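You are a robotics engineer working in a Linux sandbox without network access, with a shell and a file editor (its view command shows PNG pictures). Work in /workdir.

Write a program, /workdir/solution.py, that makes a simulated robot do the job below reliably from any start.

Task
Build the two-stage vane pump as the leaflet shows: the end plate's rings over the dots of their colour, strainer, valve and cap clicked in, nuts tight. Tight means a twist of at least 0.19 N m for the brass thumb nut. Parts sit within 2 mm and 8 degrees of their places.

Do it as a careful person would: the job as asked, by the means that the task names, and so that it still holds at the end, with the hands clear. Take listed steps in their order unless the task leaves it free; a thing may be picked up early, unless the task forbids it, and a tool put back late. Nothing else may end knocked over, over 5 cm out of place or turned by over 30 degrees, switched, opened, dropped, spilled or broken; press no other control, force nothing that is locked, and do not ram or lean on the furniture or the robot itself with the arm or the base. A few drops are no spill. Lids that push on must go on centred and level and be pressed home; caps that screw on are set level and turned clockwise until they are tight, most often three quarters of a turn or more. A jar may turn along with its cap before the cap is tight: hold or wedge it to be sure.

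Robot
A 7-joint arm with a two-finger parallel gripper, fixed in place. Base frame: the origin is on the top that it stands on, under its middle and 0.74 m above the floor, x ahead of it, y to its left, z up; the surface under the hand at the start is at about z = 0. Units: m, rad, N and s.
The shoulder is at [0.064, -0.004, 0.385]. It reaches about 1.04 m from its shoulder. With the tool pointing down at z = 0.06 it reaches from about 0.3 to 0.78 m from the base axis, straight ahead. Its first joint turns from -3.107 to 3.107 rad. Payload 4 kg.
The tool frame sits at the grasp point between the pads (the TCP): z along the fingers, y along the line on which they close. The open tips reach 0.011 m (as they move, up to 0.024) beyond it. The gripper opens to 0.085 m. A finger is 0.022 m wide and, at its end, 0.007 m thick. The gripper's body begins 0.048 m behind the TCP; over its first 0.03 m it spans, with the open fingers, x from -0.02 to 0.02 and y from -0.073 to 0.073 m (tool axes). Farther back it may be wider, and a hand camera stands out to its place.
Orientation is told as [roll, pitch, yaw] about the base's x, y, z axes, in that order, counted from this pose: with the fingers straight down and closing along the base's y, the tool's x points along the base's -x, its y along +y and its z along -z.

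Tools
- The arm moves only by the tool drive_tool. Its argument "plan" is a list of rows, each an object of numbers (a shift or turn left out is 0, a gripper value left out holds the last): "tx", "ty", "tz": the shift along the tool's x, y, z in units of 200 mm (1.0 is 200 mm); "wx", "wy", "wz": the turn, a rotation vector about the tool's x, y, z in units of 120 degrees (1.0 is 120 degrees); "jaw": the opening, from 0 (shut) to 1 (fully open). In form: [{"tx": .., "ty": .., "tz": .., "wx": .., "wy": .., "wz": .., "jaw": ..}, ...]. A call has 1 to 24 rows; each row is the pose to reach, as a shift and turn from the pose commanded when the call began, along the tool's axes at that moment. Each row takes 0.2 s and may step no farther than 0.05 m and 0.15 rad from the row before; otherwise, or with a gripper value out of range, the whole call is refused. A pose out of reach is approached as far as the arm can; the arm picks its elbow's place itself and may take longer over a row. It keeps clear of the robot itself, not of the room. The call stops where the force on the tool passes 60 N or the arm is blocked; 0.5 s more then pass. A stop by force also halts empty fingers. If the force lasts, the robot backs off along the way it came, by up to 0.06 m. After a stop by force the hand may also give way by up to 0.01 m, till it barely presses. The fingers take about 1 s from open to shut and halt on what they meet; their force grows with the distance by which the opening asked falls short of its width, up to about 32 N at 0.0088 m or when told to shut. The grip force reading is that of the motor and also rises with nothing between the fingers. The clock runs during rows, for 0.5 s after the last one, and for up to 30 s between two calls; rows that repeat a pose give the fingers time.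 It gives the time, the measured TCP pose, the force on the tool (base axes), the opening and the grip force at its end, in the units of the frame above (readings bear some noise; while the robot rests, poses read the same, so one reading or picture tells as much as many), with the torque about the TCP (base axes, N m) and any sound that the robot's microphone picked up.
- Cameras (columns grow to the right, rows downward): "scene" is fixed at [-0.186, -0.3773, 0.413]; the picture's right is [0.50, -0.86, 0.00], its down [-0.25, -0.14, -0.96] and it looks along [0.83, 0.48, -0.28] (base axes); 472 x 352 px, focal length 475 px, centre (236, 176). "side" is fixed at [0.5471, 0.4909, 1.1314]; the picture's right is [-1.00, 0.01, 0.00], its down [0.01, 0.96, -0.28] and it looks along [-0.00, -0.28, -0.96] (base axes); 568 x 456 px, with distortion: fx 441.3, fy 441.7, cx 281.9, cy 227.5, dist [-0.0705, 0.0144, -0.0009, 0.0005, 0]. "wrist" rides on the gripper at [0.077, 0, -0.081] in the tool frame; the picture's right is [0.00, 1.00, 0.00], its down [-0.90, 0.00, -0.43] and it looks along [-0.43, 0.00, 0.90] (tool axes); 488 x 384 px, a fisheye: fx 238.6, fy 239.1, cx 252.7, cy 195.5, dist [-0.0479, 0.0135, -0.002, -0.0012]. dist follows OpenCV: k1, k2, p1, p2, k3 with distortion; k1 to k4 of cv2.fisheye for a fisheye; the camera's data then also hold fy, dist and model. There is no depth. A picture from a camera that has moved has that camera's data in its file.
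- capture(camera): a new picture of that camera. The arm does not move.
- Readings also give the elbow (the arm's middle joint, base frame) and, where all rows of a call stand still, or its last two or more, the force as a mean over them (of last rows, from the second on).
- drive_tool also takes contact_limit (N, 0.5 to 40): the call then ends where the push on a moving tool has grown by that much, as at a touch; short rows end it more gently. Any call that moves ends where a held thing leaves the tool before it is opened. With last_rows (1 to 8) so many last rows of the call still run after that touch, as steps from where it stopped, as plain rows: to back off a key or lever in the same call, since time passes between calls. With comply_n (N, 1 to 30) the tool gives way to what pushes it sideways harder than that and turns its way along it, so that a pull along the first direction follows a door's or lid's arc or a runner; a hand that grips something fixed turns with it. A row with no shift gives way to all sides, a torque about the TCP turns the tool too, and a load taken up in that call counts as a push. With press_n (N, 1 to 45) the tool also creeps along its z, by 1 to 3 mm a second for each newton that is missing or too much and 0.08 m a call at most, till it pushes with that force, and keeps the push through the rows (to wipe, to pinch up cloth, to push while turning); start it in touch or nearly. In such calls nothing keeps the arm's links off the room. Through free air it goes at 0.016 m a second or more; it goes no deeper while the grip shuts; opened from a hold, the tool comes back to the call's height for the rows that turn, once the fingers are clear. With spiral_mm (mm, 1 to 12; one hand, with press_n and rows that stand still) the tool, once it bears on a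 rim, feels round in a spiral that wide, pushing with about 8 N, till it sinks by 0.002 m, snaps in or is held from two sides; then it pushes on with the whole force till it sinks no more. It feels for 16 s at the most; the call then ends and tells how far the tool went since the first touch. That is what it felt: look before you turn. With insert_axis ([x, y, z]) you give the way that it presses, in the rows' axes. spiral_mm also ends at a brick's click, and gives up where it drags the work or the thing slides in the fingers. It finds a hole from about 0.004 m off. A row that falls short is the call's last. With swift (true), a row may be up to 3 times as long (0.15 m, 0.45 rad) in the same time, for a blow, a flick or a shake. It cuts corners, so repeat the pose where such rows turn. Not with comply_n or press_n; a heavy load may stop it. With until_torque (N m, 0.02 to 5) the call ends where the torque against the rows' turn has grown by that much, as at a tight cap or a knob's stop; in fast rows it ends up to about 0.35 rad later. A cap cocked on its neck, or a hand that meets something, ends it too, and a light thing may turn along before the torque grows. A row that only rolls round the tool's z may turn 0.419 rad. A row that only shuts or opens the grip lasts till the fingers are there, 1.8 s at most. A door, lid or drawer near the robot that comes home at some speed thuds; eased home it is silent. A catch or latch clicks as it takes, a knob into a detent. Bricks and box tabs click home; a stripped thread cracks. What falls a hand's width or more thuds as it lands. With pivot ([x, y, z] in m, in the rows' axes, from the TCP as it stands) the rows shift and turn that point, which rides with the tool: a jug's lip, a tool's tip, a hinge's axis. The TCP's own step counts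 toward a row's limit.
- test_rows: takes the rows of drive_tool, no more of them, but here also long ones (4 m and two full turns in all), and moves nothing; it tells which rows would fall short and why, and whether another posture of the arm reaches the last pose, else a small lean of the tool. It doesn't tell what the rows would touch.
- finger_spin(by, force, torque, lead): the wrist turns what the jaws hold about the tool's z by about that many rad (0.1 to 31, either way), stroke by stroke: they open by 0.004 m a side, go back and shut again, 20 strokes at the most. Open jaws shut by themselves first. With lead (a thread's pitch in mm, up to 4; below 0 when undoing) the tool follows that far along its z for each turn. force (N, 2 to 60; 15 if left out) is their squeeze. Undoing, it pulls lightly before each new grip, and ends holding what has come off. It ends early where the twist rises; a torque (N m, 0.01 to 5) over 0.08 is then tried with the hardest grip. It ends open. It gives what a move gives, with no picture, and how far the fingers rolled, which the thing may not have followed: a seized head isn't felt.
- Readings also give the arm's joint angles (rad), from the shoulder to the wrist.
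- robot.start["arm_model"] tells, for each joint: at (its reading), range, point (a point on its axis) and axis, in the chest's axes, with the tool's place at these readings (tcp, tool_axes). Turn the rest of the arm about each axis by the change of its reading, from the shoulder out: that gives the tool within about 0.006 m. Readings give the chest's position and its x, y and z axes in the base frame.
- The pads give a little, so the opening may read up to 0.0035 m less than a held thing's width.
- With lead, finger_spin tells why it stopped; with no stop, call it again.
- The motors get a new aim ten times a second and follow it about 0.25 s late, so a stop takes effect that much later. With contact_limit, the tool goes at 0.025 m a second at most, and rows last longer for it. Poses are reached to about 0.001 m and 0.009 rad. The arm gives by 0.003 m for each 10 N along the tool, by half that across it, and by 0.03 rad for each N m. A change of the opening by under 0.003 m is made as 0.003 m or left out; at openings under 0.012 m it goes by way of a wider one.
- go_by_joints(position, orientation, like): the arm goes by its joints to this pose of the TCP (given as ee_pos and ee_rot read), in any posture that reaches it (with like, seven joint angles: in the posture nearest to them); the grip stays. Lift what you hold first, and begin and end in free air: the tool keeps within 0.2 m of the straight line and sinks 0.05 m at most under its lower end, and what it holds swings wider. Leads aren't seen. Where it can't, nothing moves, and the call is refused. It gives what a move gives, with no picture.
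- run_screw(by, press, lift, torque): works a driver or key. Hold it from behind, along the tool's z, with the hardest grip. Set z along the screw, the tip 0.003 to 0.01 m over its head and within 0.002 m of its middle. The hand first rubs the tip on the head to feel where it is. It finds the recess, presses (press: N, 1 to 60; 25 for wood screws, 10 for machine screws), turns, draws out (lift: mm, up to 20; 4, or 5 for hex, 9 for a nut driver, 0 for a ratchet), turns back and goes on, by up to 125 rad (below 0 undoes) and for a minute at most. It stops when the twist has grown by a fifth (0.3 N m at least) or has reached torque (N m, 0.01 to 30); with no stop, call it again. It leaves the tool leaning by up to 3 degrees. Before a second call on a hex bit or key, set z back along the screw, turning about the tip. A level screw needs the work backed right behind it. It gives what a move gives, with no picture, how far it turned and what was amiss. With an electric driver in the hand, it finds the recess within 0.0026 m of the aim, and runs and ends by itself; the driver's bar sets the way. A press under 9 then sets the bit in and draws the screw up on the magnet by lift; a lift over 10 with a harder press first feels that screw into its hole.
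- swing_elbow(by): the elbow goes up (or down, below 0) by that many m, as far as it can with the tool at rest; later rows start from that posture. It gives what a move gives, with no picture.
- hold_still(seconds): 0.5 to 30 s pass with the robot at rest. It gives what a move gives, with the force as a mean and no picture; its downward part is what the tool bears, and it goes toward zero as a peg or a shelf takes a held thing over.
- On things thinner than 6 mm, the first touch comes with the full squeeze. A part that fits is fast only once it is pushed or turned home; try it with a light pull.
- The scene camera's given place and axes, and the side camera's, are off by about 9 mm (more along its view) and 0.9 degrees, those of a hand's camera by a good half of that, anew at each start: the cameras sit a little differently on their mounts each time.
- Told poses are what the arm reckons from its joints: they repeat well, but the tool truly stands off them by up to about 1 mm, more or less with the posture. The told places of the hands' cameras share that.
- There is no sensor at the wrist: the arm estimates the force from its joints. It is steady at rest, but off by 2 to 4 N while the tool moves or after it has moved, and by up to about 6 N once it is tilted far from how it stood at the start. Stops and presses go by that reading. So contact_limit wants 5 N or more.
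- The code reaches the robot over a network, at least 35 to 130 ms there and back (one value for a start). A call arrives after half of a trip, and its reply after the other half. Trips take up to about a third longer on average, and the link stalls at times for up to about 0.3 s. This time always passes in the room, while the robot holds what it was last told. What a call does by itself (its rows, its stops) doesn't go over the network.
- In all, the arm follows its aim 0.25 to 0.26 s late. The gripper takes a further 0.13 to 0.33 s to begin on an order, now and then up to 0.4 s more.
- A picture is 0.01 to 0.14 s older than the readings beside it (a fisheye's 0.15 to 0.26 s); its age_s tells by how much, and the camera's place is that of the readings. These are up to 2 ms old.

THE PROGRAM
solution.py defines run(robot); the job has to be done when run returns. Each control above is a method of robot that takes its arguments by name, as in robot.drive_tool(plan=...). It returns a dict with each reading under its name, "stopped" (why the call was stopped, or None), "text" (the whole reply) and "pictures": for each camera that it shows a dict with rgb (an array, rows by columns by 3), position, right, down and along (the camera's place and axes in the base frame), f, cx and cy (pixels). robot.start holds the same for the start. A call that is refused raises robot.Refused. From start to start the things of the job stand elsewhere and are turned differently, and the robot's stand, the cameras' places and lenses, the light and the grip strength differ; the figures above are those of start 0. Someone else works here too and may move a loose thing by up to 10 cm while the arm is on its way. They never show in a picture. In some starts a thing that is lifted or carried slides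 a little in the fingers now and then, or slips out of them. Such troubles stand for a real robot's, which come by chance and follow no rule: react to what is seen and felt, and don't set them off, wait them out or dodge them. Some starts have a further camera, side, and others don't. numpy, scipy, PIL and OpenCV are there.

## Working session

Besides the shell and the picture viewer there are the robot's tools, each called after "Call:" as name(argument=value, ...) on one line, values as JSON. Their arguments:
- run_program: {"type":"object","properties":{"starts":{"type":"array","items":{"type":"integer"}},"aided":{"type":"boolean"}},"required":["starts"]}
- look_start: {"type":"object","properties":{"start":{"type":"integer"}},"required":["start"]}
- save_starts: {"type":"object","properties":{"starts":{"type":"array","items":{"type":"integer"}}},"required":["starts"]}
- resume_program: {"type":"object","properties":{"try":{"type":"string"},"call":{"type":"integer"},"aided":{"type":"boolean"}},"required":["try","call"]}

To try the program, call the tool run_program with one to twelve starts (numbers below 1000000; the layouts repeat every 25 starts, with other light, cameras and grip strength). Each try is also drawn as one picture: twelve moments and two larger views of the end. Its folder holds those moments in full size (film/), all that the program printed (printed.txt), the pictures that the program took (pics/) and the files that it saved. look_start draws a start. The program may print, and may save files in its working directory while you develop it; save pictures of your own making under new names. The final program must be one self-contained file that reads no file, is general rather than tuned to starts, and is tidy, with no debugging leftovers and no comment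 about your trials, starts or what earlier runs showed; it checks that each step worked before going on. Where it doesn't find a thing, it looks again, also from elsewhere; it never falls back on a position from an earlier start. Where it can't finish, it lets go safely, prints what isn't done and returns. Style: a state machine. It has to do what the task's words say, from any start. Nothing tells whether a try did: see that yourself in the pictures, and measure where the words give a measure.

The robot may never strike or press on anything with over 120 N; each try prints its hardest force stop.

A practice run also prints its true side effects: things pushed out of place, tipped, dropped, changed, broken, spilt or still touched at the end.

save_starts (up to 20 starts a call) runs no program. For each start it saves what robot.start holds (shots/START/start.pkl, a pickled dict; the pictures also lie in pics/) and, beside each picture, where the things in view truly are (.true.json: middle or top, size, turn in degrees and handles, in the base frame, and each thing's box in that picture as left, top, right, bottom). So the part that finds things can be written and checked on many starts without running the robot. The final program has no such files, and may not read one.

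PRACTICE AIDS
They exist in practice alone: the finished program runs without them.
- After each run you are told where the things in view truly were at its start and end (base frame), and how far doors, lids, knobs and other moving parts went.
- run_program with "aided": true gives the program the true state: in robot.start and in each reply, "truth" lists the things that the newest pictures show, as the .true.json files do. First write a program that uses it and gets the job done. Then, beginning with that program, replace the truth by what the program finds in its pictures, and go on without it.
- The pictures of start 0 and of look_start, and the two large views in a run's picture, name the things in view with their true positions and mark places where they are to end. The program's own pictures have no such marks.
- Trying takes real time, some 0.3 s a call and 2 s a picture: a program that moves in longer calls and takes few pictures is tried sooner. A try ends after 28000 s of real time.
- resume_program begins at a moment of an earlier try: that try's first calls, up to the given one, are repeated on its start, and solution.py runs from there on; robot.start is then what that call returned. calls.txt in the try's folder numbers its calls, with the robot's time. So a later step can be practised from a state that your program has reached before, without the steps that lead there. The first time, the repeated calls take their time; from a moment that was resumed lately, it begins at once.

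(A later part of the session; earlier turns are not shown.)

View /workdir/v/a.png

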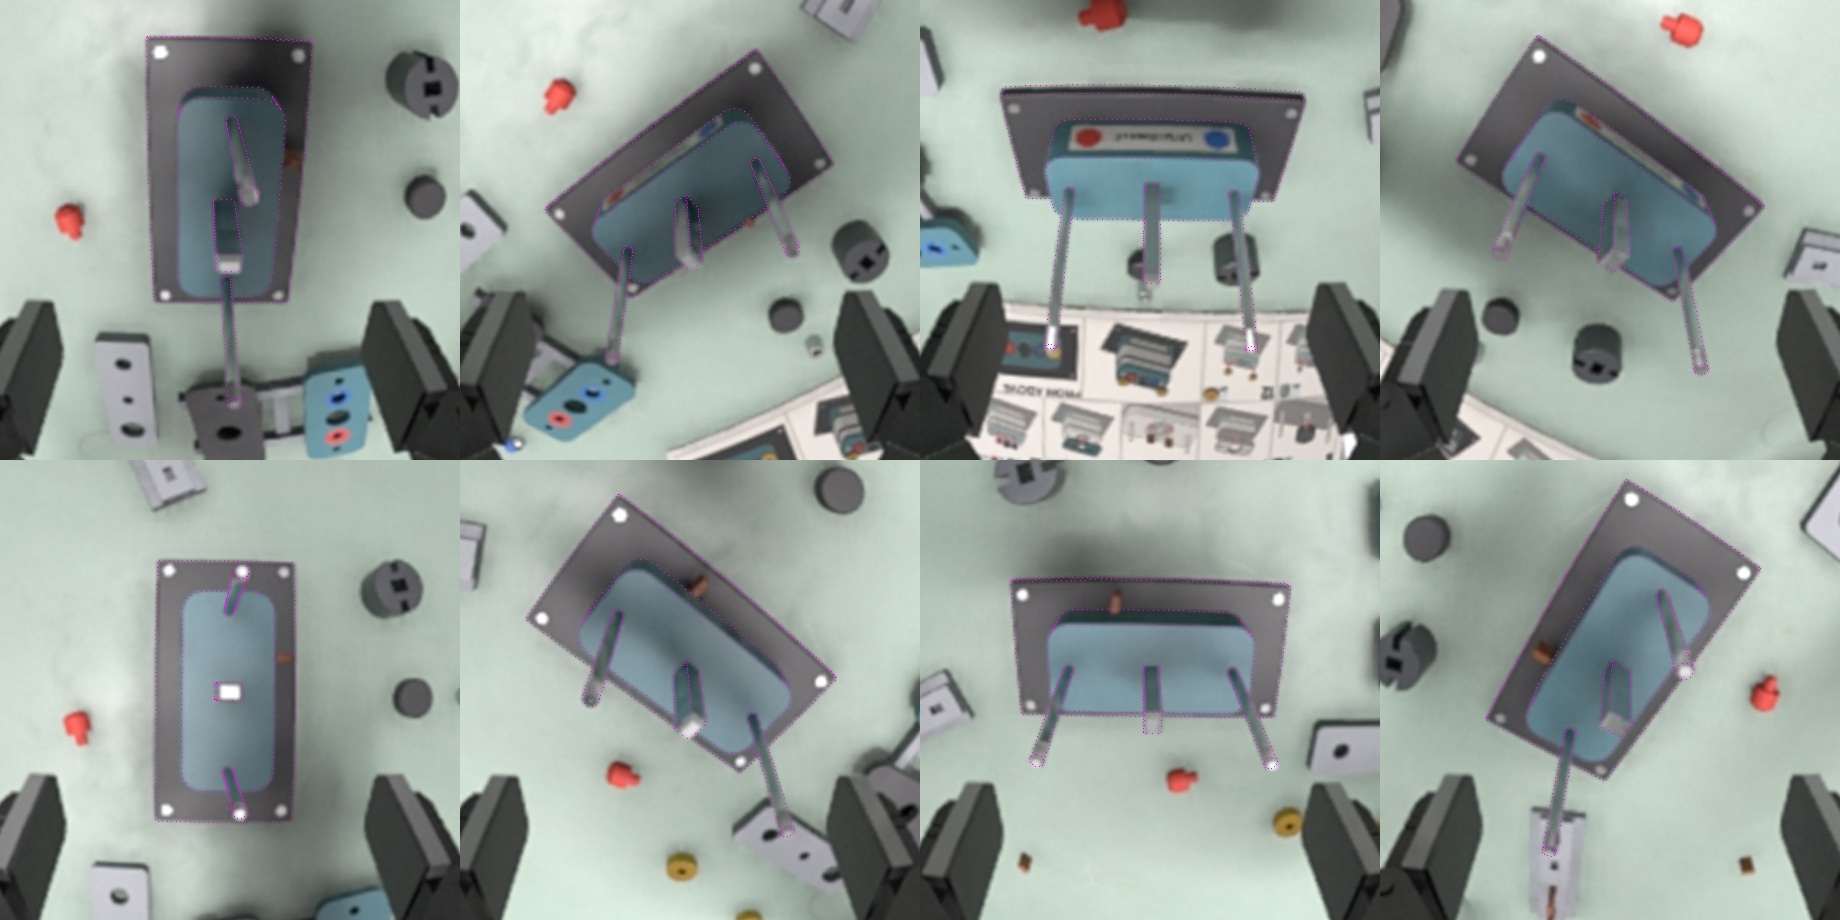

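```bash
cd /workdir; ls; ls src; wc -l src/*.py; cat src/a_head.py src/b_shape.py
```

```text
bases.json
dev.py
lib0.py
mk.py
pics
runs
sheet.py
shots
solution.py
src
start0
t1.py
t2.py
t3.py
t4.py
tr.py
und.py
v
x_collect.py
a_head.py
b_shape.py
c_models.py
d_view.py
g_arm.py
   79 src/a_head.py
  164 src/b_shape.py
  111 src/c_models.py
  227 src/d_view.py
  118 src/g_arm.py
  699 total
"""Builds the two-stage vane pump with a 7-joint arm and its wrist camera.

Every thing on the bench is modelled as a few rounded blocks.  The models are fitted to the
edges in the wrist pictures to find where things are, and are used again to keep the hand clear
of them.  A state machine (Assembler) takes the parts through the leaflet's steps one by one.
Lengths are in metres, except in the model tables, which are in millimetres.
"""
import itertools
from dataclasses import dataclass, field

import cv2
import numpy as np
from scipy import ndimage
from scipy.spatial.transform import Rotation

MM = 0.001
DEG = np.pi / 180
UP = np.array([0.0, 0.0, 1.0])


# ---------------------------------------------------------------------------------------------
# Poses (4 x 4 matrices)
# ---------------------------------------------------------------------------------------------

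def shift(x=0.0, y=0.0, z=0.0):
    pose = np.eye(4)
    pose[:3, 3] = x, y, z
    return pose


def turn(x=0.0, y=0.0, z=0.0):
    """The pose that turns by a rotation vector."""
    pose = np.eye(4)
    pose[:3, :3] = cv2.Rodrigues(np.array([x, y, z], float))[0]
    return pose


def nudge(step):
    """The pose for a shift and a rotation vector, six numbers in all."""
    pose = turn(*step[3:6])
    pose[:3, 3] = step[:3]
    return pose


def level_pose(x, y, z, yaw):
    return shift(x, y, z) @ turn(z=yaw)


def inverse(pose):
    back = np.eye(4)
    back[:3, :3] = pose[:3, :3].T
    back[:3, 3] = -pose[:3, :3].T @ pose[:3, 3]
    return back


def carry(pose, points):
    return points @ pose[:3, :3].T + pose[:3, 3]


def place_of(pose):
    return pose[:3, 3]


def yaw_of(pose):
    return np.arctan2(pose[1, 0], pose[0, 0])


def turn_of(pose):
    return Rotation.from_matrix(pose[:3, :3]).as_rotvec()


def apart(first, second):
    """The distance between the origins of two poses."""
    return np.linalg.norm(place_of(first) - place_of(second))


def wrap(angle, period=2 * np.pi):
    return (angle + period / 2) % period - period / 2


# ---------------------------------------------------------------------------------------------
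# Shapes
# ---------------------------------------------------------------------------------------------

SOLID, HOLE, PAINT = "solid", "hole", "paint"


class Block:
    """An upright prism over a rounded rectangle; the arguments are in millimetres."""

    def __init__(self, length, width, low, high, x=0.0, y=0.0, corner=0.0, kind=SOLID):
        self.half = np.array([length, width]) * MM / 2
        self.at = np.array([x, y]) * MM
        self.low, self.high, self.corner, self.kind = low * MM, high * MM, corner * MM, kind

    def plan_distance(self, points):
        over_x = np.abs(points[..., 0] - self.at[0]) - self.half[0] + self.corner
        over_y = np.abs(points[..., 1] - self.at[1]) - self.half[1] + self.corner
        outside = np.hypot(np.maximum(over_x, 0), np.maximum(over_y, 0))
        return outside + np.minimum(np.maximum(over_x, over_y), 0) - self.corner

    def distance(self, points):
        side = self.plan_distance(points)
        end = np.maximum(self.low - points[..., 2], points[..., 2] - self.high)
        outside = np.hypot(np.maximum(side, 0), np.maximum(end, 0))
        return outside + np.minimum(np.maximum(side, end), 0)

    def corners(self):
        """The centre of each corner's arc with the direction in which that arc begins."""
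        signs = ((1, 1), (-1, 1), (-1, -1), (1, -1))
        return [(self.at + (self.half - self.corner) * sign, k * np.pi / 2)
                for k, sign in enumerate(signs)]

    def outline(self, step):
        """Points round the block's plan and the outward normals there."""
        points, normals = [], []
        corners = self.corners()
        for (centre, angle), (following, _) in zip(corners, corners[1:] + corners[:1]):
            for part in spread(self.corner * np.pi / 2, step, least=3):
                normals.append(heading(angle + part * np.pi / 2))
                points.append(centre + self.corner * normals[-1])
            for part in spread(np.linalg.norm(following - centre), step, least=2):
                normals.append(heading(angle + np.pi / 2))
                points.append(centre + part * (following - centre) + self.corner * normals[-1])
        return np.array(points), np.array(normals)


def disc(diameter, low, high, x=0.0, y=0.0, kind=SOLID):
    return Block(diameter, diameter, low, high, x, y, diameter / 2, kind)


def heading(angle):
    return np.array([np.cos(angle), np.sin(angle)])


def spread(length, step, least):
    """Evenly spaced fractions of a length, about a step apart."""
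    count = max(least, round(length / step)) if length > 1e-6 else 0
    return (np.arange(count) + 0.5) / max(count, 1)


def raised(points, height):
    return np.column_stack([points, np.broadcast_to(height, len(points))])


class Shape:
    """Solid blocks less holes.  The origin is in the middle of the underside."""

    def __init__(self, *blocks, step=1.5):
        self.blocks, self.step = blocks, step * MM
        self.solids = [b for b in blocks if b.kind == SOLID]
        self.holes = [b for b in blocks if b.kind == HOLE]
        self.height = max(b.high for b in self.solids)
        self.half = np.max([np.abs(b.at) + b.half for b in self.solids], axis=0)
        self.radius = max(np.linalg.norm(np.abs(b.at) + b.half - b.corner) + b.corner
                          for b in self.solids)
        self.middle = UP * self.height / 2
        self.span = np.hypot(self.radius, self.height / 2)
        self.rims, self.rim_tangents = self._find_rims()

    def distance(self, points):
        """How far points (in the shape's frame) are outside it; below zero inside."""
        distance = np.min([b.distance(points) for b in self.solids], axis=0)
        for hole in self.holes:
            distance = np.maximum(distance, -hole.distance(points))
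        return distance

    def _is_crease(self, points, first, second):
        inside = sum((self.distance(points + 0.1 * MM * (a * first + b * second)) < 0) * 1
                     for a in (-1, 1) for b in (-1, 1))
        return inside % 2 == 1

    def _find_rims(self):
        """Points on the level edges, with their tangents."""
        levels = {level for b in self.solids for level in (b.low, b.high)}
        rims, tangents = [], []
        for block in self.blocks:
            outline, normals = block.outline(self.step)
            normals = raised(normals, 0.0)
            for level in sorted(levels | {block.low, block.high}):
                if block.low <= level <= block.high:
                    points = raised(outline, level)
                    keep = self._is_crease(points, normals, UP) | (block.kind == PAINT)
                    rims.append(points[keep])
                    tangents.append(np.cross(UP, normals[keep]))
        return np.vstack(rims), np.vstack(tangents)

    def edges(self, eye):
        """Points and tangents of all edges, with the contours that an eye sees on round sides."""
        uprights = [np.empty((0, 3))]
        for block in self.solids + self.holes:
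            low, high = max(block.low, 0.0), min(block.high, self.height)
            heights = low + (high - low) * spread(high - low, self.step, least=2)
            for centre, angle in block.corners():
                if block.corner == 0:
                    points = raised(np.tile(centre, (len(heights), 1)), heights)
                    uprights.append(points[self._is_crease(points, *np.eye(3)[:2])])
                    continue
                way = eye[:2] - centre
                if block.kind == HOLE or np.linalg.norm(way) <= block.corner:
                    continue
                for side in (-1, 1):
                    normal = np.arctan2(way[1], way[0])
                    normal += side * np.arccos(block.corner / np.linalg.norm(way))
                    if abs(wrap(normal - angle - np.pi / 4)) <= np.pi / 4:
                        foot = centre + block.corner * heading(normal)
                        points = raised(np.tile(foot, (len(heights), 1)), heights)
                        uprights.append(points[np.abs(self.distance(points)) < 0.05 * MM])
        uprights = np.vstack(uprights)
        return (np.vstack([self.rims, uprights]),
                np.vstack([self.rim_tangents, np.tile(UP, (len(uprights), 1))]))

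    def hides(self, points, eye, margin=-0.02 * MM):
        """Which points the shape hides from an eye, all in its own frame."""
        ways = eye - points
        length = np.linalg.norm(ways, axis=1)
        ways /= length[:, None]
        along = np.sum((self.middle - points) * ways, axis=1)
        miss = np.linalg.norm(points + along[:, None] * ways - self.middle, axis=1)
        chord = np.sqrt(np.maximum((self.span + margin) ** 2 - miss ** 2, 0))
        gone, end = np.maximum(along - chord, 0.4 * MM), np.minimum(along + chord, length)
        hidden = np.zeros(len(points), bool)
        live = np.flatnonzero(gone < end)
        while len(live):
            clear = self.distance(points[live] + gone[live, None] * ways[live]) - margin
            hidden[live] = clear < 0
            gone[live] += np.maximum(clear, np.clip(gone[live], 0.5 * MM, 2 * MM))
            live = live[(clear >= 0) & (gone[live] < end[live])]
        return hidden

    def skin(self, step):
        """Points all over the outer sides, for clearance checks."""
        points = []
        for block in self.solids:
            outline, _ = block.outline(step)
            if block.corner == 0:
                outline = np.vstack([outline, [centre for centre, _ in block.corners()]])
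            count = 2 + int((block.high - block.low) / step)
            points += [raised(outline, z) for z in np.linspace(block.low, block.high, count)]
            points += [raised(block.at + (outline[::2] - block.at) / 2, z)
                       for z in (block.low, block.high)]
        return np.vstack(points)
```

```bash
cd /workdir; cat src/c_models.py src/d_view.py
```

```text
# ---------------------------------------------------------------------------------------------
# The things of the job
# ---------------------------------------------------------------------------------------------

STUD_X, BLUE_X, RED_X = 46, -27, 27


def slab(height, *more):
    """A layer of the pump's stack, with its two stud holes."""
    return Shape(Block(116, 54, 0, height, corner=12),
                 *(disc(7.4, -1, height + 1, x, kind=HOLE) for x in (-STUD_X, STUD_X)),
                 *more, step=2.5)


def stator(height):
    return slab(height, disc(40, -1, height + 1, kind=HOLE))


def rotor(height):
    return Shape(disc(36, 0, height), Block(9, 12, -1, height + 1, kind=HOLE),
                 *(Block(12, 6, -1, height + 1, x, kind=HOLE) for x in (-14, 14)))


def plug(stem, stem_length, head, head_length):
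    return Shape(disc(stem, 0, stem_length), disc(head, stem_length, stem_length + head_length))


SHAPES = {
    "base": Shape(Block(156, 90, 0, 8), Block(116, 54, 8, 40, corner=12), Block(8, 11, 40, 98),
                  *(disc(6, 40, 136, x) for x in (-STUD_X, STUD_X)), step=3),
    "valve holder": Shape(Block(124, 40, 0, 12, corner=4), disc(22, -1, 13, 38, kind=HOLE),
                          disc(9, -1, 13, 0, kind=HOLE), disc(12, -1, 13, -38, kind=HOLE),
                          step=2.5),
    "vane holder": Shape(Block(124, 40, 0, 8), Block(124, 26, 8, 14),
                         *(Block(11, 6, 8, 15, x, kind=HOLE) for x in (-45, -15, 15, 45)),
                         step=2.5),
    "tall rotor": rotor(29.4),
    "short rotor": rotor(17.4),
    "tall stator": stator(30),
    "short stator": stator(18),
    "tall vane": Shape(Block(10, 5, 0, 29), step=1.2),
    "short vane": Shape(Block(10, 5, 0, 17), step=1.2),
    "middle plate": slab(8, disc(22, -1, 9, kind=HOLE)),
    "end plate": slab(10, disc(21, -1, 11, kind=HOLE), disc(11, -1, 11, BLUE_X, kind=HOLE),
                      disc(9, -1, 11, RED_X, kind=HOLE),
                      *(disc(20, 10, 10, x, kind=PAINT) for x in (BLUE_X, RED_X))),
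    "cap": plug(20, 8, 27, 10),
    "valve": plug(8, 8, 17, 14),
    "strainer": plug(10, 8, 17, 14),
    "spacer": Shape(disc(14, 0, 16), disc(7, -1, 17, kind=HOLE), step=1.2),
    "nut": Shape(disc(25, 0, 14), disc(6.5, -1, 15, kind=HOLE)),
}


@dataclass(eq=False)
class Body:
    """A shape at a pose."""
    kind: str
    pose: np.ndarray
    shape: Shape = None

    def __post_init__(self):
        self.shape = self.shape or SHAPES[self.kind]

    @property
    def middle(self):
        return carry(self.pose, self.shape.middle)

    def distance(self, points):
        return self.shape.distance(carry(inverse(self.pose), points))

    def hides(self, points, eye, margin=-0.02 * MM):
        back = inverse(self.pose)
        return self.shape.hides(carry(back, points), carry(back, eye), margin)


# ---------------------------------------------------------------------------------------------
# The hand (in the tool frame)
# ---------------------------------------------------------------------------------------------

FULL_GAP, PAD_HALF_WIDTH = 85 * MM, 11 * MM
HAND_BODY = Shape(disc(76, -310, -96), Block(28, 76, -96, -62), Block(26, 46, -62, -46),
                  Block(22, 38, -114, -78, -41), Block(34, 32, -112, -78, 79),
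                  Block(30, 12, -122, -98, 50), Block(46, 92, -158, -135, 55), step=50)
FINGER = Shape(Block(22, 7, -37.5, 0, 0, 3.5), Block(21, 13, -40, -6, 0, 6.5),
               Block(28, 18, -52, -37.5, 0, 9), Block(20, 32, -50, -37, 0, 16), step=50)
INNER_LINK = Shape(Block(39, 12, -5, 63), step=50)
OUTER_LINK = Shape(Block(30, 13, -6, 54), step=50)


def tip_reach(gap):
    """How far the fingertips stand beyond the tool point at an opening."""
    return np.sqrt((57.5 * MM) ** 2 - (gap / 2 - 5.7 * MM) ** 2) - 33 * MM


def hand_bodies(gap):
    """The hand's pieces at an opening."""
    def link(shape, start, end):
        return shape, shift(0, *start) @ turn(x=-np.arctan2(end[0] - start[0], end[1] - start[1]))

    tip = tip_reach(gap)
    swing = np.arccos((gap / 2 - 5.7 * MM) / (57.5 * MM)) - np.arctan2(44, 37)
    crank = np.array([30.6, -83.5]) * MM + 31.8 * MM * heading(swing - 0.13)
    pieces = [(FINGER, shift(0, gap / 2, tip)),
              link(INNER_LINK, (13.2 * MM, -77.5 * MM), (gap / 2 + 7.5 * MM, tip - 44.5 * MM)),
              link(OUTER_LINK, crank, (gap / 2 + 25.5 * MM, tip - 45 * MM))]
    return [Body("hand", np.eye(4), HAND_BODY)] + [
        Body("hand", side @ pose, shape)
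        for side in (np.eye(4), turn(z=np.pi)) for shape, pose in pieces]


# ---------------------------------------------------------------------------------------------
# Pictures and edge fitting
# ---------------------------------------------------------------------------------------------

LENS_REACH = 1.02          # rad off the axis up to which the fisheye gives a usable picture


def sample(image, pixels):
    """Bilinear samples of an image at an array of pixel positions (at least two-dimensional)."""
    grid = np.ascontiguousarray(pixels, np.float32)
    return cv2.remap(image, grid, None, cv2.INTER_LINEAR, borderMode=cv2.BORDER_REPLICATE)


class Camera:
    """The wrist camera: its lens, where it is said to sit and where it is found to sit."""

    def __init__(self, picture, tool):
        self.focal = np.array([picture["f"], picture["fy"]])
        self.centre = np.array([picture["cx"], picture["cy"]])
        self.bend = np.concatenate([np.asarray(picture["dist"])[::-1], [1.0]])
        self.size = np.array(picture["rgb"].shape[1::-1])
        self.told_mount = inverse(tool) @ self.told_pose(picture)
        self.mount = self.told_mount

    @staticmethod
    def told_pose(picture):
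        pose = shift(*picture["position"])
        axes = np.column_stack([picture["right"], picture["down"], picture["along"]])
        pose[:3, :3] = Rotation.from_matrix(axes).as_matrix()
        return pose

    def project(self, points):
        """The pixels of points given in the camera's frame."""
        radius = np.maximum(np.hypot(points[..., 0], points[..., 1]), 1e-9)
        angle = np.minimum(np.arctan2(radius, points[..., 2]), 1.6)
        scale = angle * np.polyval(self.bend, angle ** 2) / radius
        return self.centre + self.focal * points[..., :2] * scale[..., None]

    def rays(self, pixels):
        offset = (pixels - self.centre) / self.focal
        bent = np.maximum(np.linalg.norm(offset, axis=-1, keepdims=True), 1e-9)
        angle = bent
        for _ in range(6):
            angle = bent / np.polyval(self.bend, angle ** 2)
        return np.concatenate([offset * np.sin(angle) / bent, np.cos(angle)], axis=-1)

    def shows(self, pixels):
        in_frame = np.all((pixels > 4) & (pixels < self.size - 5), axis=-1)
        offset = np.linalg.norm((pixels - self.centre) / self.focal, axis=-1)
        return in_frame & (offset < LENS_REACH)

    def hand_mask(self, gap, widen):
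        """The pixels that the hand covers, widened by so many pixels."""
        mask = np.zeros(self.size[::-1], np.uint8)
        for body in hand_bodies(gap):
            for block in body.shape.solids[:5 if body.shape is HAND_BODY else None]:
                outline, _ = block.outline(8 * MM)
                outline = np.vstack([outline] + [[centre] for centre, _ in block.corners()])
                heights = np.linspace(max(block.low, -0.11), block.high, 4)
                points = np.vstack([raised(outline, z) for z in heights])
                points = carry(inverse(self.mount) @ body.pose, points)
                points = points[points[:, 2] > 10 * MM]
                if len(points) > 2 and block.at[0] < 50 * MM:
                    hull = cv2.convexHull(np.round(self.project(points) * 16).astype(np.int32))
                    cv2.fillConvexPoly(mask, hull, 1, shift=4)
        return cv2.dilate(mask, np.ones((2 * widen + 1,) * 2, np.uint8)) > 0


class View:
    """One wrist picture with the tool's pose and the opening at that moment."""

    def __init__(self, camera, picture, gap):
        self.camera, self.gap = camera, gap
        self.tool = camera.told_pose(picture) @ inverse(camera.told_mount)
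        self.image = cv2.GaussianBlur(picture["rgb"].astype(np.float32) / 255, (0, 0), 0.5)
        grain = self.image - cv2.GaussianBlur(self.image, (0, 0), 1.0)
        self.noise = max(float(np.median(np.abs(grain[60:220, 120:370]))), 0.0012)

    @property
    def pose(self):
        return self.tool @ self.camera.mount

    @property
    def eye(self):
        return place_of(self.pose)

    def project(self, points):
        return self.camera.project(carry(inverse(self.pose), points))

    def at_height(self, pixels, height):
        """Where the rays through pixels meet a level plane."""
        rays = self.camera.rays(np.asarray(pixels, float)) @ self.pose[:3, :3].T
        return self.eye + rays * (height - self.eye[2]) / np.minimum(rays[..., 2:], -1e-3)

    def sees(self, points, others=()):
        """Which points are in the picture and hidden neither by the hand nor by other bodies."""
        seen = self.camera.shows(self.project(points))
        hand = [Body("hand", self.tool @ b.pose, b.shape) for b in hand_bodies(self.gap)[1:]]
        hand.append(Body("hand", self.tool, PALM))
        for bodies, margin in ((hand, 0.8 * MM), (others, 0.3 * MM)):
            for body in bodies:
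                seen[seen] = ~body.hides(points[seen], self.eye, margin)
        return seen

    def edge_points(self, body, others=()):
        """The points and tangents (in the body's frame) of the edges that this view shows."""
        eye = carry(inverse(body.pose), self.eye)
        points, tangents = body.shape.edges(eye)
        seen = ~body.shape.hides(points, eye)
        seen[seen] = self.sees(carry(body.pose, points[seen]), others)
        return points[seen], tangents[seen]

    def edge_steps(self, pixels, normals, reach):
        """For each pixel, how far along its normal the likeliest edge lies, and its strength."""
        offsets = np.arange(-reach - 1.5, reach + 1.6, 0.5)
        across = pixels[:, None] + offsets[:, None] * normals[:, None]
        along = (normals[:, ::-1] * [-1, 1])[:, None]
        profile = sum(sample(self.image, across + k * along) for k in (-1, 0, 1)) / 3
        slope = np.linalg.norm(profile[:, 2:] - profile[:, :-2], axis=2)
        before, here, after = slope[:, :-2], slope[:, 1:-1], slope[:, 2:]
        offsets = offsets[2:-2]
        merit = np.sqrt(here) * (here >= before) * (here > after) / (1 + (offsets / reach) ** 2)
        best = (np.arange(len(pixels)), merit.argmax(axis=1))
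        bend = np.minimum(before[best] - 2 * here[best] + after[best], -1e-6)
        step = offsets[best[1]] + np.clip(0.25 * (before[best] - after[best]) / bend, -0.25, 0.25)
        strength = np.clip(here[best] / (8 * self.noise) - 0.4, 0, 1) * (merit[best] > 0)
        return step, strength


PALM = Shape(*HAND_BODY.solids[:3], step=50)


@dataclass
class Fit:
    """The outcome of an edge fit; support is the share of the shown edges that were found."""
    values: np.ndarray
    support: float
    count: int
    spread: np.ndarray


def pixels_and_normals(camera, pose, points, tangents):
    pixels = camera.project(carry(pose, points))
    along = camera.project(carry(pose, points + 0.2 * MM * tangents)) - pixels
    length = np.maximum(np.linalg.norm(along, axis=1, keepdims=True), 1e-9)
    return pixels, along[:, ::-1] * [-1, 1] / length


def fit_edges(sightings, doubt, reaches, values):
    """Finds the values that lay model edges on picture edges.

    A sighting is (view, points, tangents, placing); placing(values) is the pose of the points in
    the camera's frame.  The values are expected to lie within their doubt of zero.
    Each round looks for edges as many pixels to each side as its reach.
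    """
    sightings = [s for s in sightings if len(s[1]) > 3]
    doubt = np.asarray(doubt, float)
    if not sightings:
        return Fit(values, 0.0, 0, doubt)
    for reach in reaches:
        slopes, steps, strengths = [], [], []
        for view, points, tangents, placing in sightings:
            pixels, normals = pixels_and_normals(view.camera, placing(values), points, tangents)
            step, strength = view.edge_steps(pixels, normals, reach)
            moved = np.stack([carry(placing(values + 1e-3 * change), points)
                              for change in np.diag(doubt)])
            slopes.append(np.sum((view.camera.project(moved) - pixels) * normals, axis=2).T * 1e3)
            steps.append(step)
            strengths.append(strength)
        slope, step, strength = np.vstack(slopes), np.hstack(steps), np.hstack(strengths)
        change = np.zeros(len(doubt))
        for width in np.array([0.8, 0.5, 0.35, 0.3]) * reach:
            weight = strength / (1 + ((step - slope @ change) / width) ** 2) ** 2
            normal = slope.T @ (slope * weight[:, None]) + np.eye(len(doubt))
            change = np.linalg.solve(normal, slope.T @ (weight * step) - values / doubt)
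        values = values + change * doubt
    found = strength * np.exp(-0.5 * ((step - slope @ change) / 0.6) ** 2)
    return Fit(values, found.mean(), len(found), np.sqrt(np.diag(np.linalg.inv(normal))) * doubt)


WIDE, NARROW = (6, 5, 4, 3, 2), (2.5, 2, 1.5, 1.5)


def refine(body, views, others=(), doubt=(5, 5, 0, 0, 0, 8), rounds=(WIDE, NARROW), axes=None):
    """Moves a body onto its edges in the views and returns the fit.

    The doubt is that of its shift (mm) and its turn about its middle (degrees), along the base's
    axes or those of the given pose; a zero holds that freedom.
    """
    doubt = np.array(doubt) * np.repeat([MM, DEG], 3)
    free = np.eye(6)[:, doubt > 0]
    frame = np.eye(4) if axes is None else axes.copy()
    frame[:3, 3] = body.middle
    first = body.pose
    gone = np.zeros(free.shape[1])

    def moved(values):
        return frame @ nudge(free @ values) @ inverse(frame) @ first

    for reaches in rounds:
        sightings = [(view, *view.edge_points(body, others),
                      lambda values, back=inverse(view.pose): back @ moved(values))
                     for view in views]
        fit = fit_edges(sightings, doubt[doubt > 0], reaches, gone)
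        gone = fit.values
        body.pose = moved(gone)
    return fit


def calibrate(base, views, rounds=((8, 6, 5), WIDE, NARROW)):
    """Finds the camera's true mount, and the base's place, from views all round the base."""
    camera = views[0].camera
    doubt = np.array([6 * MM] * 3 + [DEG] * 3 + [10 * MM, 10 * MM, MM, 0.1 * DEG, 0.1 * DEG, 3 * DEG])
    first, values = base.pose, np.zeros(12)

    def placing(view):
        return lambda x: (inverse(view.tool @ camera.told_mount @ nudge(x[:6]))
                          @ first @ nudge(x[6:]))

    for reaches in rounds:
        sightings = [(view, *view.edge_points(base), placing(view)) for view in views]
        fit = fit_edges(sightings, doubt, reaches, values)
        values = fit.values
        camera.mount, base.pose = camera.told_mount @ nudge(values[:6]), first @ nudge(values[6:])
    return fit
```

```bash
cd /workdir; cat src/g_arm.py mk.py dev.py x_collect.py t4.py tr.py
```

```text
# ---------------------------------------------------------------------------------------------
# The arm
# ---------------------------------------------------------------------------------------------

SHOULDER = np.array([0.06, 0.0, 0.385])
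UPPER_ARM, FOREARM, WRIST_TO_TOOL = 0.4208, 0.3143, 0.3095
JOINT_LOW = np.array([-2.9, -2.1, -3.0, 0.22, -2.9, -1.95, -2.85])
JOINT_HIGH = np.array([2.9, 2.1, 3.0, 2.48, 2.9, 1.95, 2.85])
TOOL_DOWN = turn(y=np.pi)


def tool_pose(place, yaw, lean=0.0):
    """The tool with its camera on the side of the yaw; a lean points the fingers to that side."""
    return shift(*place) @ turn(z=yaw + np.pi) @ turn(y=lean) @ TOOL_DOWN


def bearing(place):
    return np.arctan2(place[1] - SHOULDER[1], place[0] - SHOULDER[0])


def outreach(place):
    return np.hypot(place[0] - SHOULDER[0], place[1] - SHOULDER[1])


def joints_for(tool, near=None):
    """Joint angles that reach a tool pose with the elbow up, or None."""
    wrist = carry(tool, -WRIST_TO_TOOL * UP) - SHOULDER
    bend = (wrist @ wrist - UPPER_ARM ** 2 - FOREARM ** 2) / (2 * UPPER_ARM * FOREARM)
    if abs(bend) > 1:
        return None
    swing, elbow = np.arctan2(wrist[1], wrist[0]), np.arccos(bend)
    lift = (np.arctan2(np.hypot(*wrist[:2]), wrist[2])
            - np.arctan2(FOREARM * np.sin(elbow), UPPER_ARM + FOREARM * bend))
    rest = inverse(turn(z=swing) @ turn(y=lift + elbow)) @ tool @ turn(z=np.pi)
    roll, pitch = np.arctan2(rest[1, 2], rest[0, 2]), np.arccos(np.clip(rest[2, 2], -1, 1))
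    spin = yaw_of(turn(y=-pitch) @ turn(z=-roll) @ rest)
    choices = [np.array([swing, lift, 0, elbow, wrap(flip - roll), side * pitch, wrap(flip - spin)])
               for flip, side in ((0, 1), (np.pi, -1))]
    choices = [q for q in choices if np.all(q > JOINT_LOW) and np.all(q < JOINT_HIGH)]
    near = np.zeros(7) if near is None else near
    return min(choices, key=lambda q: np.abs(q - near)[4::2] @ [1, 0.5], default=None)


def arm_at(joints):
    """The elbow's place, the wrist's place and the tool's pose at some joint angles."""
    elbow = (shift(*SHOULDER) @ turn(z=joints[0]) @ turn(y=joints[1]) @ turn(z=-joints[2])
             @ shift(z=UPPER_ARM))
    wrist = elbow @ turn(y=joints[3]) @ turn(z=-joints[4]) @ shift(z=FOREARM)
    tool = wrist @ turn(y=joints[5]) @ turn(z=np.pi - joints[6]) @ shift(z=WRIST_TO_TOOL)
    return place_of(elbow), place_of(wrist), tool


def between(start, end, pace=40 * MM, least=1):
    """Poses along the straight line after a start up to an end, at most a pace apart."""
    way, angles = place_of(end) - place_of(start), turn_of(inverse(start) @ end)
    count = int(max(least, np.ceil(np.linalg.norm(way) / pace),
                    np.ceil(np.linalg.norm(angles) / min(0.13, 10 * pace))))
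    return [shift(*way * k / count) @ start @ turn(*angles * k / count)
            for k in range(1, count + 1)]


class Arm:
    """The robot's controls in terms of poses."""

    def __init__(self, robot):
        self.robot = robot
        self.note(robot.start)
        self.aim = self.tool
        tool = shift(*robot.start["ee_pos"])
        axes = np.array(robot.start["arm_model"]["tool_axes"]).T
        tool[:3, :3] = Rotation.from_matrix(axes).as_matrix()
        self.camera = Camera(robot.start["pictures"]["wrist"], tool)

    def note(self, reply):
        self.reply = reply
        self.tool = shift(*reply["ee_pos"])
        self.tool[:3, :3] = Rotation.from_euler("xyz", reply["ee_rot"]).as_matrix()
        self.tool = self.tool @ TOOL_DOWN
        self.gap = reply["finger_gap"]
        self.force = np.array(reply["ft_force"])
        self.joints = np.array(reply["joint angles"])

    def drive(self, poses, gap=None, **options):
        """Runs through poses; returns whether it got through without a stop."""
        for first in range(0, len(poses), 24):
            rows = []
            for pose in poses[first:first + 24]:
                step = inverse(self.aim) @ pose
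                numbers = np.concatenate([place_of(step) / 0.2, turn_of(step) / (120 * DEG)])
                rows.append(dict(zip(("tx", "ty", "tz", "wx", "wy", "wz"), numbers.tolist())))
                if gap is not None:
                    rows[-1]["jaw"] = float(np.clip(gap / FULL_GAP, 0, 1))
            self.note(self.robot.drive_tool(plan=rows, **options))
            self.aim = pose
            if self.reply["stopped"] or "press_n" in options:
                self.aim = self.tool
            if self.reply["stopped"]:
                return False
        return True

    def line(self, pose, pace=40 * MM, gap=None, **options):
        return self.drive(between(self.aim, pose, pace), gap, **options)

    def wait(self, rows=2, gap=None):
        self.drive([self.aim] * rows, gap)

    def by_joints(self, pose, joints):
        angles = Rotation.from_matrix((pose @ inverse(TOOL_DOWN))[:3, :3]).as_euler("xyz")
        self.note(self.robot.go_by_joints(position=place_of(pose).tolist(),
                                          orientation=angles.tolist(), like=joints.tolist()))
        self.aim = self.tool

    def look(self):
        self.wait()
        picture = self.robot.capture(camera="wrist")["pictures"]["wrist"]
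        return View(self.camera, picture, self.gap)

import glob,sys
# usage: mk.py [extra files]  -> solution.py
src=''.join(open(f).read() for f in sorted(glob.glob('/workdir/src/[a-w]_*.py')))
for f in sys.argv[1:]: src+='\n'+open(f).read()
open('/workdir/solution.py','w').write(src.rstrip()+'\n')
import glob,pickle,sys,time,importlib
for f in sorted(glob.glob('/workdir/src/[a-w]_*.py')): exec(compile(open(f).read(),f,'exec'))
from sheet import sheet
from tr import truth
def start_camera(d):
    am=d['arm_model']; tool=shift(*d['ee_pos']); tool[:3,:3]=Rotation.from_matrix(np.array(am['tool_axes']).T).as_matrix()
    return Camera(d['pictures']['wrist'],tool)
def draw(view,bodies,scale=3,crop=None,others=True,gamma=0.8):
    im=cv2.resize((255*view.image[...,::-1]**gamma).astype(np.uint8),None,fx=scale,fy=scale,interpolation=cv2.INTER_CUBIC)
    allp=[]
    for b in bodies:
        P,_=view.edge_points(b,[o for o in bodies if o is not b] if others else ())
        if len(P)==0: continue
        uv=(view.project(carry(b.pose,P))+0.5)*scale-0.5; allp.append(uv)
        for u,v in uv: cv2.circle(im,(int(round(u)),int(round(v))),1 if scale>2.5 else 0,(255,0,255),-1)
    if crop is not None:
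        c=(view.project(bodies[0].middle)*scale).astype(int); h=int(crop*scale)
        im=np.pad(im,((h,h),(h,h),(0,0))); c=np.clip(c,0,np.array(im.shape[1::-1])-2*h); im=im[c[1]:c[1]+2*h,c[0]:c[0]+2*h]
    return im
def ortho(view,pose,w,h,res=0.2,z=0):
    X,Y=np.meshgrid(np.arange(-w/2,w/2,res),-np.arange(-h/2,h/2,res))
    P=carry(pose,np.stack([X,Y,X*0+z],-1)*MM); uv=view.project(P).astype('f4')
    return (255*np.clip(cv2.remap(view.image,uv,None,cv2.INTER_CUBIC),0,1)[...,::-1]**0.7).astype(np.uint8)
import json
BASES=json.load(open('/workdir/bases.json'))
def load(s,run='007'):
    d=pickle.load(open(f'/workdir/runs/{run}_start{s}/data.pkl','rb')); cam=start_camera(d['start'])
    vs={}
    for x in d['views']:
        v=View(cam,x['pic'],x['gap']); v.name=x['name']; v.joints=x['joints']; vs[x['name']]=v
    tr={}
    for x in d['views']:
        for t in x.get('truth') or []: tr[(t['name'],tuple(t['centre']))]=t
    return cam,vs,list(tr.values())
def dimfit(obs,make,dims,sig,reaches=(3,2,2,1.5,1.5),pose_sig=(3,3,3,1,1,1),others=()):
    """obs: list of [view, pose]; each gets its own pose correction. dims: dict"""
    keys=[k for k in dims if sig.get(k,0)>0]; dims=dict(dims); d0=dict(dims)
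    ps=np.array(pose_sig)*np.repeat([MM,DEG],3); acc=np.zeros((len(obs),6))
    for reach in reaches:
        S=make(**dims); Sd=[make(**{**dims,k:dims[k]+1e-3}) for k in keys]
        J=[];r=[];w=[]
        for i,(v,T) in enumerate(obs):
            eye=carry(inverse(T),v.eye); P,t=S.edges(eye); seen=~S.hides(P,eye); seen[seen]=v.sees(carry(T,P[seen]),others)
            C=inverse(v.pose)@T; px,n=pixels_and_normals(v.camera,C,P[seen],t[seen]); st,g=v.edge_steps(px,n,reach)
            Ji=np.zeros((len(px),len(keys)+6*len(obs)))
            for j,s in enumerate(Sd):
                Q=s.edges(eye)[0]
                if len(Q)==len(P): Ji[:,j]=((v.camera.project(carry(C,Q[seen]))-px)*n).sum(1)*1e3*sig[keys[j]]
            for j in range(6): Ji[:,len(keys)+6*i+j]=((v.camera.project(carry(C@nudge(np.eye(6)[j]*ps[j]*1e-3),P[seen]))-px)*n).sum(1)*1e3
            J.append(Ji);r.append(st);w.append(g)
        J=np.vstack(J);r=np.hstack(r);w=np.hstack(w); x=np.zeros(J.shape[1]); cur=np.r_[[(dims[k]-d0[k])/sig[k] for k in keys],acc.ravel()]
        for c in np.array([.8,.5,.35,.3])*reach:
            W=w/(1+((r-J@x)/c)**2)**2; H=J.T@(J*W[:,None])+np.eye(len(x)); x=np.linalg.solve(H,J.T@(W*r)-cur)
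        for j,k in enumerate(keys): dims[k]+=x[j]*sig[k]
        for i,o in enumerate(obs):
            dx=x[len(keys)+6*i:][:6]; acc[i]+=dx; o[1]=o[1]@nudge(dx*ps)
    sup=(w*np.exp(-.5*((r-J@x)/.6)**2)).mean()
    return dims,sup
TAB={(0.3733, 0.365, 0.3163): [0.517, 0.178, -2.347], (0.4713, -0.026, 0.3999): [0.485, 0.199, -2.359], (0.2545, 0.4751, 0.3045): [0.487, 0.143, -2.375], (0.4247, -0.339, 0.3308): [0.24, -0.521, 2.355], (0.4227, 0.1607, 0.3886): [0.48, 0.133, -2.354], (0.3487, 0.3607, 0.3994): [0.455, 0.097, -2.349], (0.5543, -0.1492, 0.3141): [0.489, 0.133, -2.35], (0.4547, 0.0682, 0.3938): [0.51, 0.161, -2.357], (0.5376, 0.0775, 0.3358): [0.551, 0.203, -2.342], (0.4806, 0.1535, 0.3222): [0.556, 0.206, -2.349], (0.5074, 0.1955, 0.356): [0.559, 0.206, -2.356], (0.3403, 0.3094, 0.3896): [0.555, 0.209, -2.393], (0.2696, 0.3721, 0.3441): [0.556, 0.2, -2.356], (0.3076, 0.4061, 0.3935): [0.443, 0.104, -2.316], (0.4386, -0.0137, 0.3915): [0.519, 0.171, -2.354], (0.4069, 0.348, 0.3397): [0.483, 0.206, -2.356], (0.4977, -0.0255, 0.3293): [0.524, 0.162, -2.343], (0.4538, 0.074, 0.3906): [0.521, 0.162, -2.359], (0.4185, -0.1904, 0.3993): [0.482, 0.127, -2.349], (0.4577, -0.2934, 0.3928): [0.413, 0.058, -2.33], (0.4584, -0.0359, 0.3983): [0.49, 0.209, -2.367], (0.491, -0.2525, 0.3517): [0.525, 0.159, -2.352], (0.2756, 0.4379, 0.3536): [0.45, 0.101, -2.366], (0.4724, -0.2608, 0.3342): [0.542, -0.251, 3.14], (0.2222, 0.3708, 0.3908): [0.486, 0.201, -2.338]}

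import pickle
def run(robot):
    arm=Arm(robot); x,y,yaw=TAB[tuple(robot.start['ee_pos'])]; B=level_pose(x,y,0,yaw)
    data=dict(start={k:v for k,v in robot.start.items()},views=[])
    log=open('log.txt','w')
    def aimed(target,dist,yaw,lean):
        T=tool_pose((0,0,0),yaw,lean); C=T@arm.camera.mount
        return shift(*(target-place_of(C)-dist*C[:3,2]))@T
    def go(T,name):
        q=joints_for(T,cur[0])
        if q is None: print('no ik',name,file=log); return False
        n=int(np.ceil(np.abs(q-cur[0]).max()/0.1))+1
        path=[arm_at(cur[0]+(q-cur[0])*k/n)[2] for k in range(1,n+1)]
        rows=[];last=arm.aim
        for p in path: rows+=between(last,p); last=p
        ok=arm.drive(rows); cur[0]=q
        arm.wait()
        print(name,ok,np.round(arm.joints-q,2),np.round(place_of(inverse(T)@arm.tool)/MM,1),np.round(turn_of(inverse(T)@arm.tool),3),arm.reply['stopped'],file=log)
        o=robot.capture(camera='wrist')
        data['views'].append(dict(name=name,pic=o['pictures']['wrist'],gap=arm.gap,joints=arm.joints,truth=o['truth']))
        return True
    az=bearing((x,y))
    p=SHOULDER*[1,1,0]+np.append(0.38*heading(az),0.33)
    T=tool_pose(p,az); q=joints_for(T); arm.by_joints(T,q); cur=[q]
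    go(T,'high')
    c=carry(B,UP*0.05)
    for k,(dy,lean,dist) in enumerate([(0,0,.23),(0.9,0,.25),(1.57,-0.45,.24),(2.2,0,.23),(0,0.45,.25),(-0.9,0,.23),(-1.57,0.0,.25),(-2.6,0,.23)]):
        go(aimed(c,dist,yaw+np.pi+dy,lean),f'cal{k}')
    for k,(u,v) in enumerate([(0.15,-0.17),(0.35,-0.12),(0.35,0.1),(0.15,0.1),(-0.05,0.12),(-0.22,0.12),(-0.38,0.2),(-0.4,-0.02),(-0.36,-0.2),(-0.2,-0.17),(-0.03,-0.17)]):
        t=carry(B,np.array([u,v,0]))
        for lean in (0.25,0.45,0.65,0.85,0,-0.2,-0.4):
            T=aimed(t,0.29,bearing(t),lean)
            if joints_for(T) is not None and outreach(place_of(T))>0.25: go(T,f'sur{k}'); break
    pickle.dump(data,open('data.pkl','wb'))
from dev import *
np.set_printoptions(precision=2,suppress=True,linewidth=200)
def make(fl,fw,fh,bl,bw,bh,bc,sl,sw,sh,x1,x2,d1,d2,th,sx,sy):
    return Shape(Block(fl,fw,0,fh),Block(bl,bw,fh,bh,corner=bc),Block(sl,sw,bh,sh,sx,sy),disc(d1,bh,th,x1),disc(d2,bh,th,x2),step=3.01)
D=dict(fl=156,fw=90,fh=8,bl=116,bw=54,bh=40,bc=12,sl=8,sw=11,sh=98,x1=-46,x2=46,d1=6,d2=6,th=134,sx=0,sy=0)
sig={k:2 for k in D}; sig['bl']=0;sig['fh']=0.01; sig['th']=5
for s in (0,1,5,13,20,23):
    cam,vs,tr=load(s); cal=[v for k,v in vs.items() if k.startswith('cal')]
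    B=Body('base',level_pose(*BASES[str(s)][:2],0,BASES[str(s)][2]))
    f=calibrate(B,cal); print(s,'cal',f.values/np.repeat([MM,DEG,MM,DEG],3),round(f.support,2))
    obs=[[v,B.pose.copy()] for v in cal]
    d,sup=dimfit(obs,make,D,sig,reaches=(5,4,3,2,2,1.5,1.5)); print({k:round(float(x),2) for k,x in d.items()},round(sup,2))
    if s==0: sheet([draw(v,[Body('b',T,make(**d))],2,115) for v,T in obs],4,'v/a.png')
import json,glob,pickle,numpy as np
def truth(s):
    out={}
    for f in glob.glob(f'/workdir/shots/{s}/pics/*.true.json'):
        for t in json.load(open(f))['things']:
            out[(t['name'],tuple(t['centre']))]=t
    return list(out.values())
if __name__=='__main__':
  for s in range(28):
    d=pickle.load(open(f'shots/{s}/start.pkl','rb'))
    print('start',s,d['ee_pos'],d['ee_rot'],len(truth(s)))
    print('   '+'; '.join(f"{t['name']} r{np.hypot(*t['centre'][:2]):.2f} z{t['centre'][2]:.3f} t{t['tilt']}" for t in truth(s)))
```

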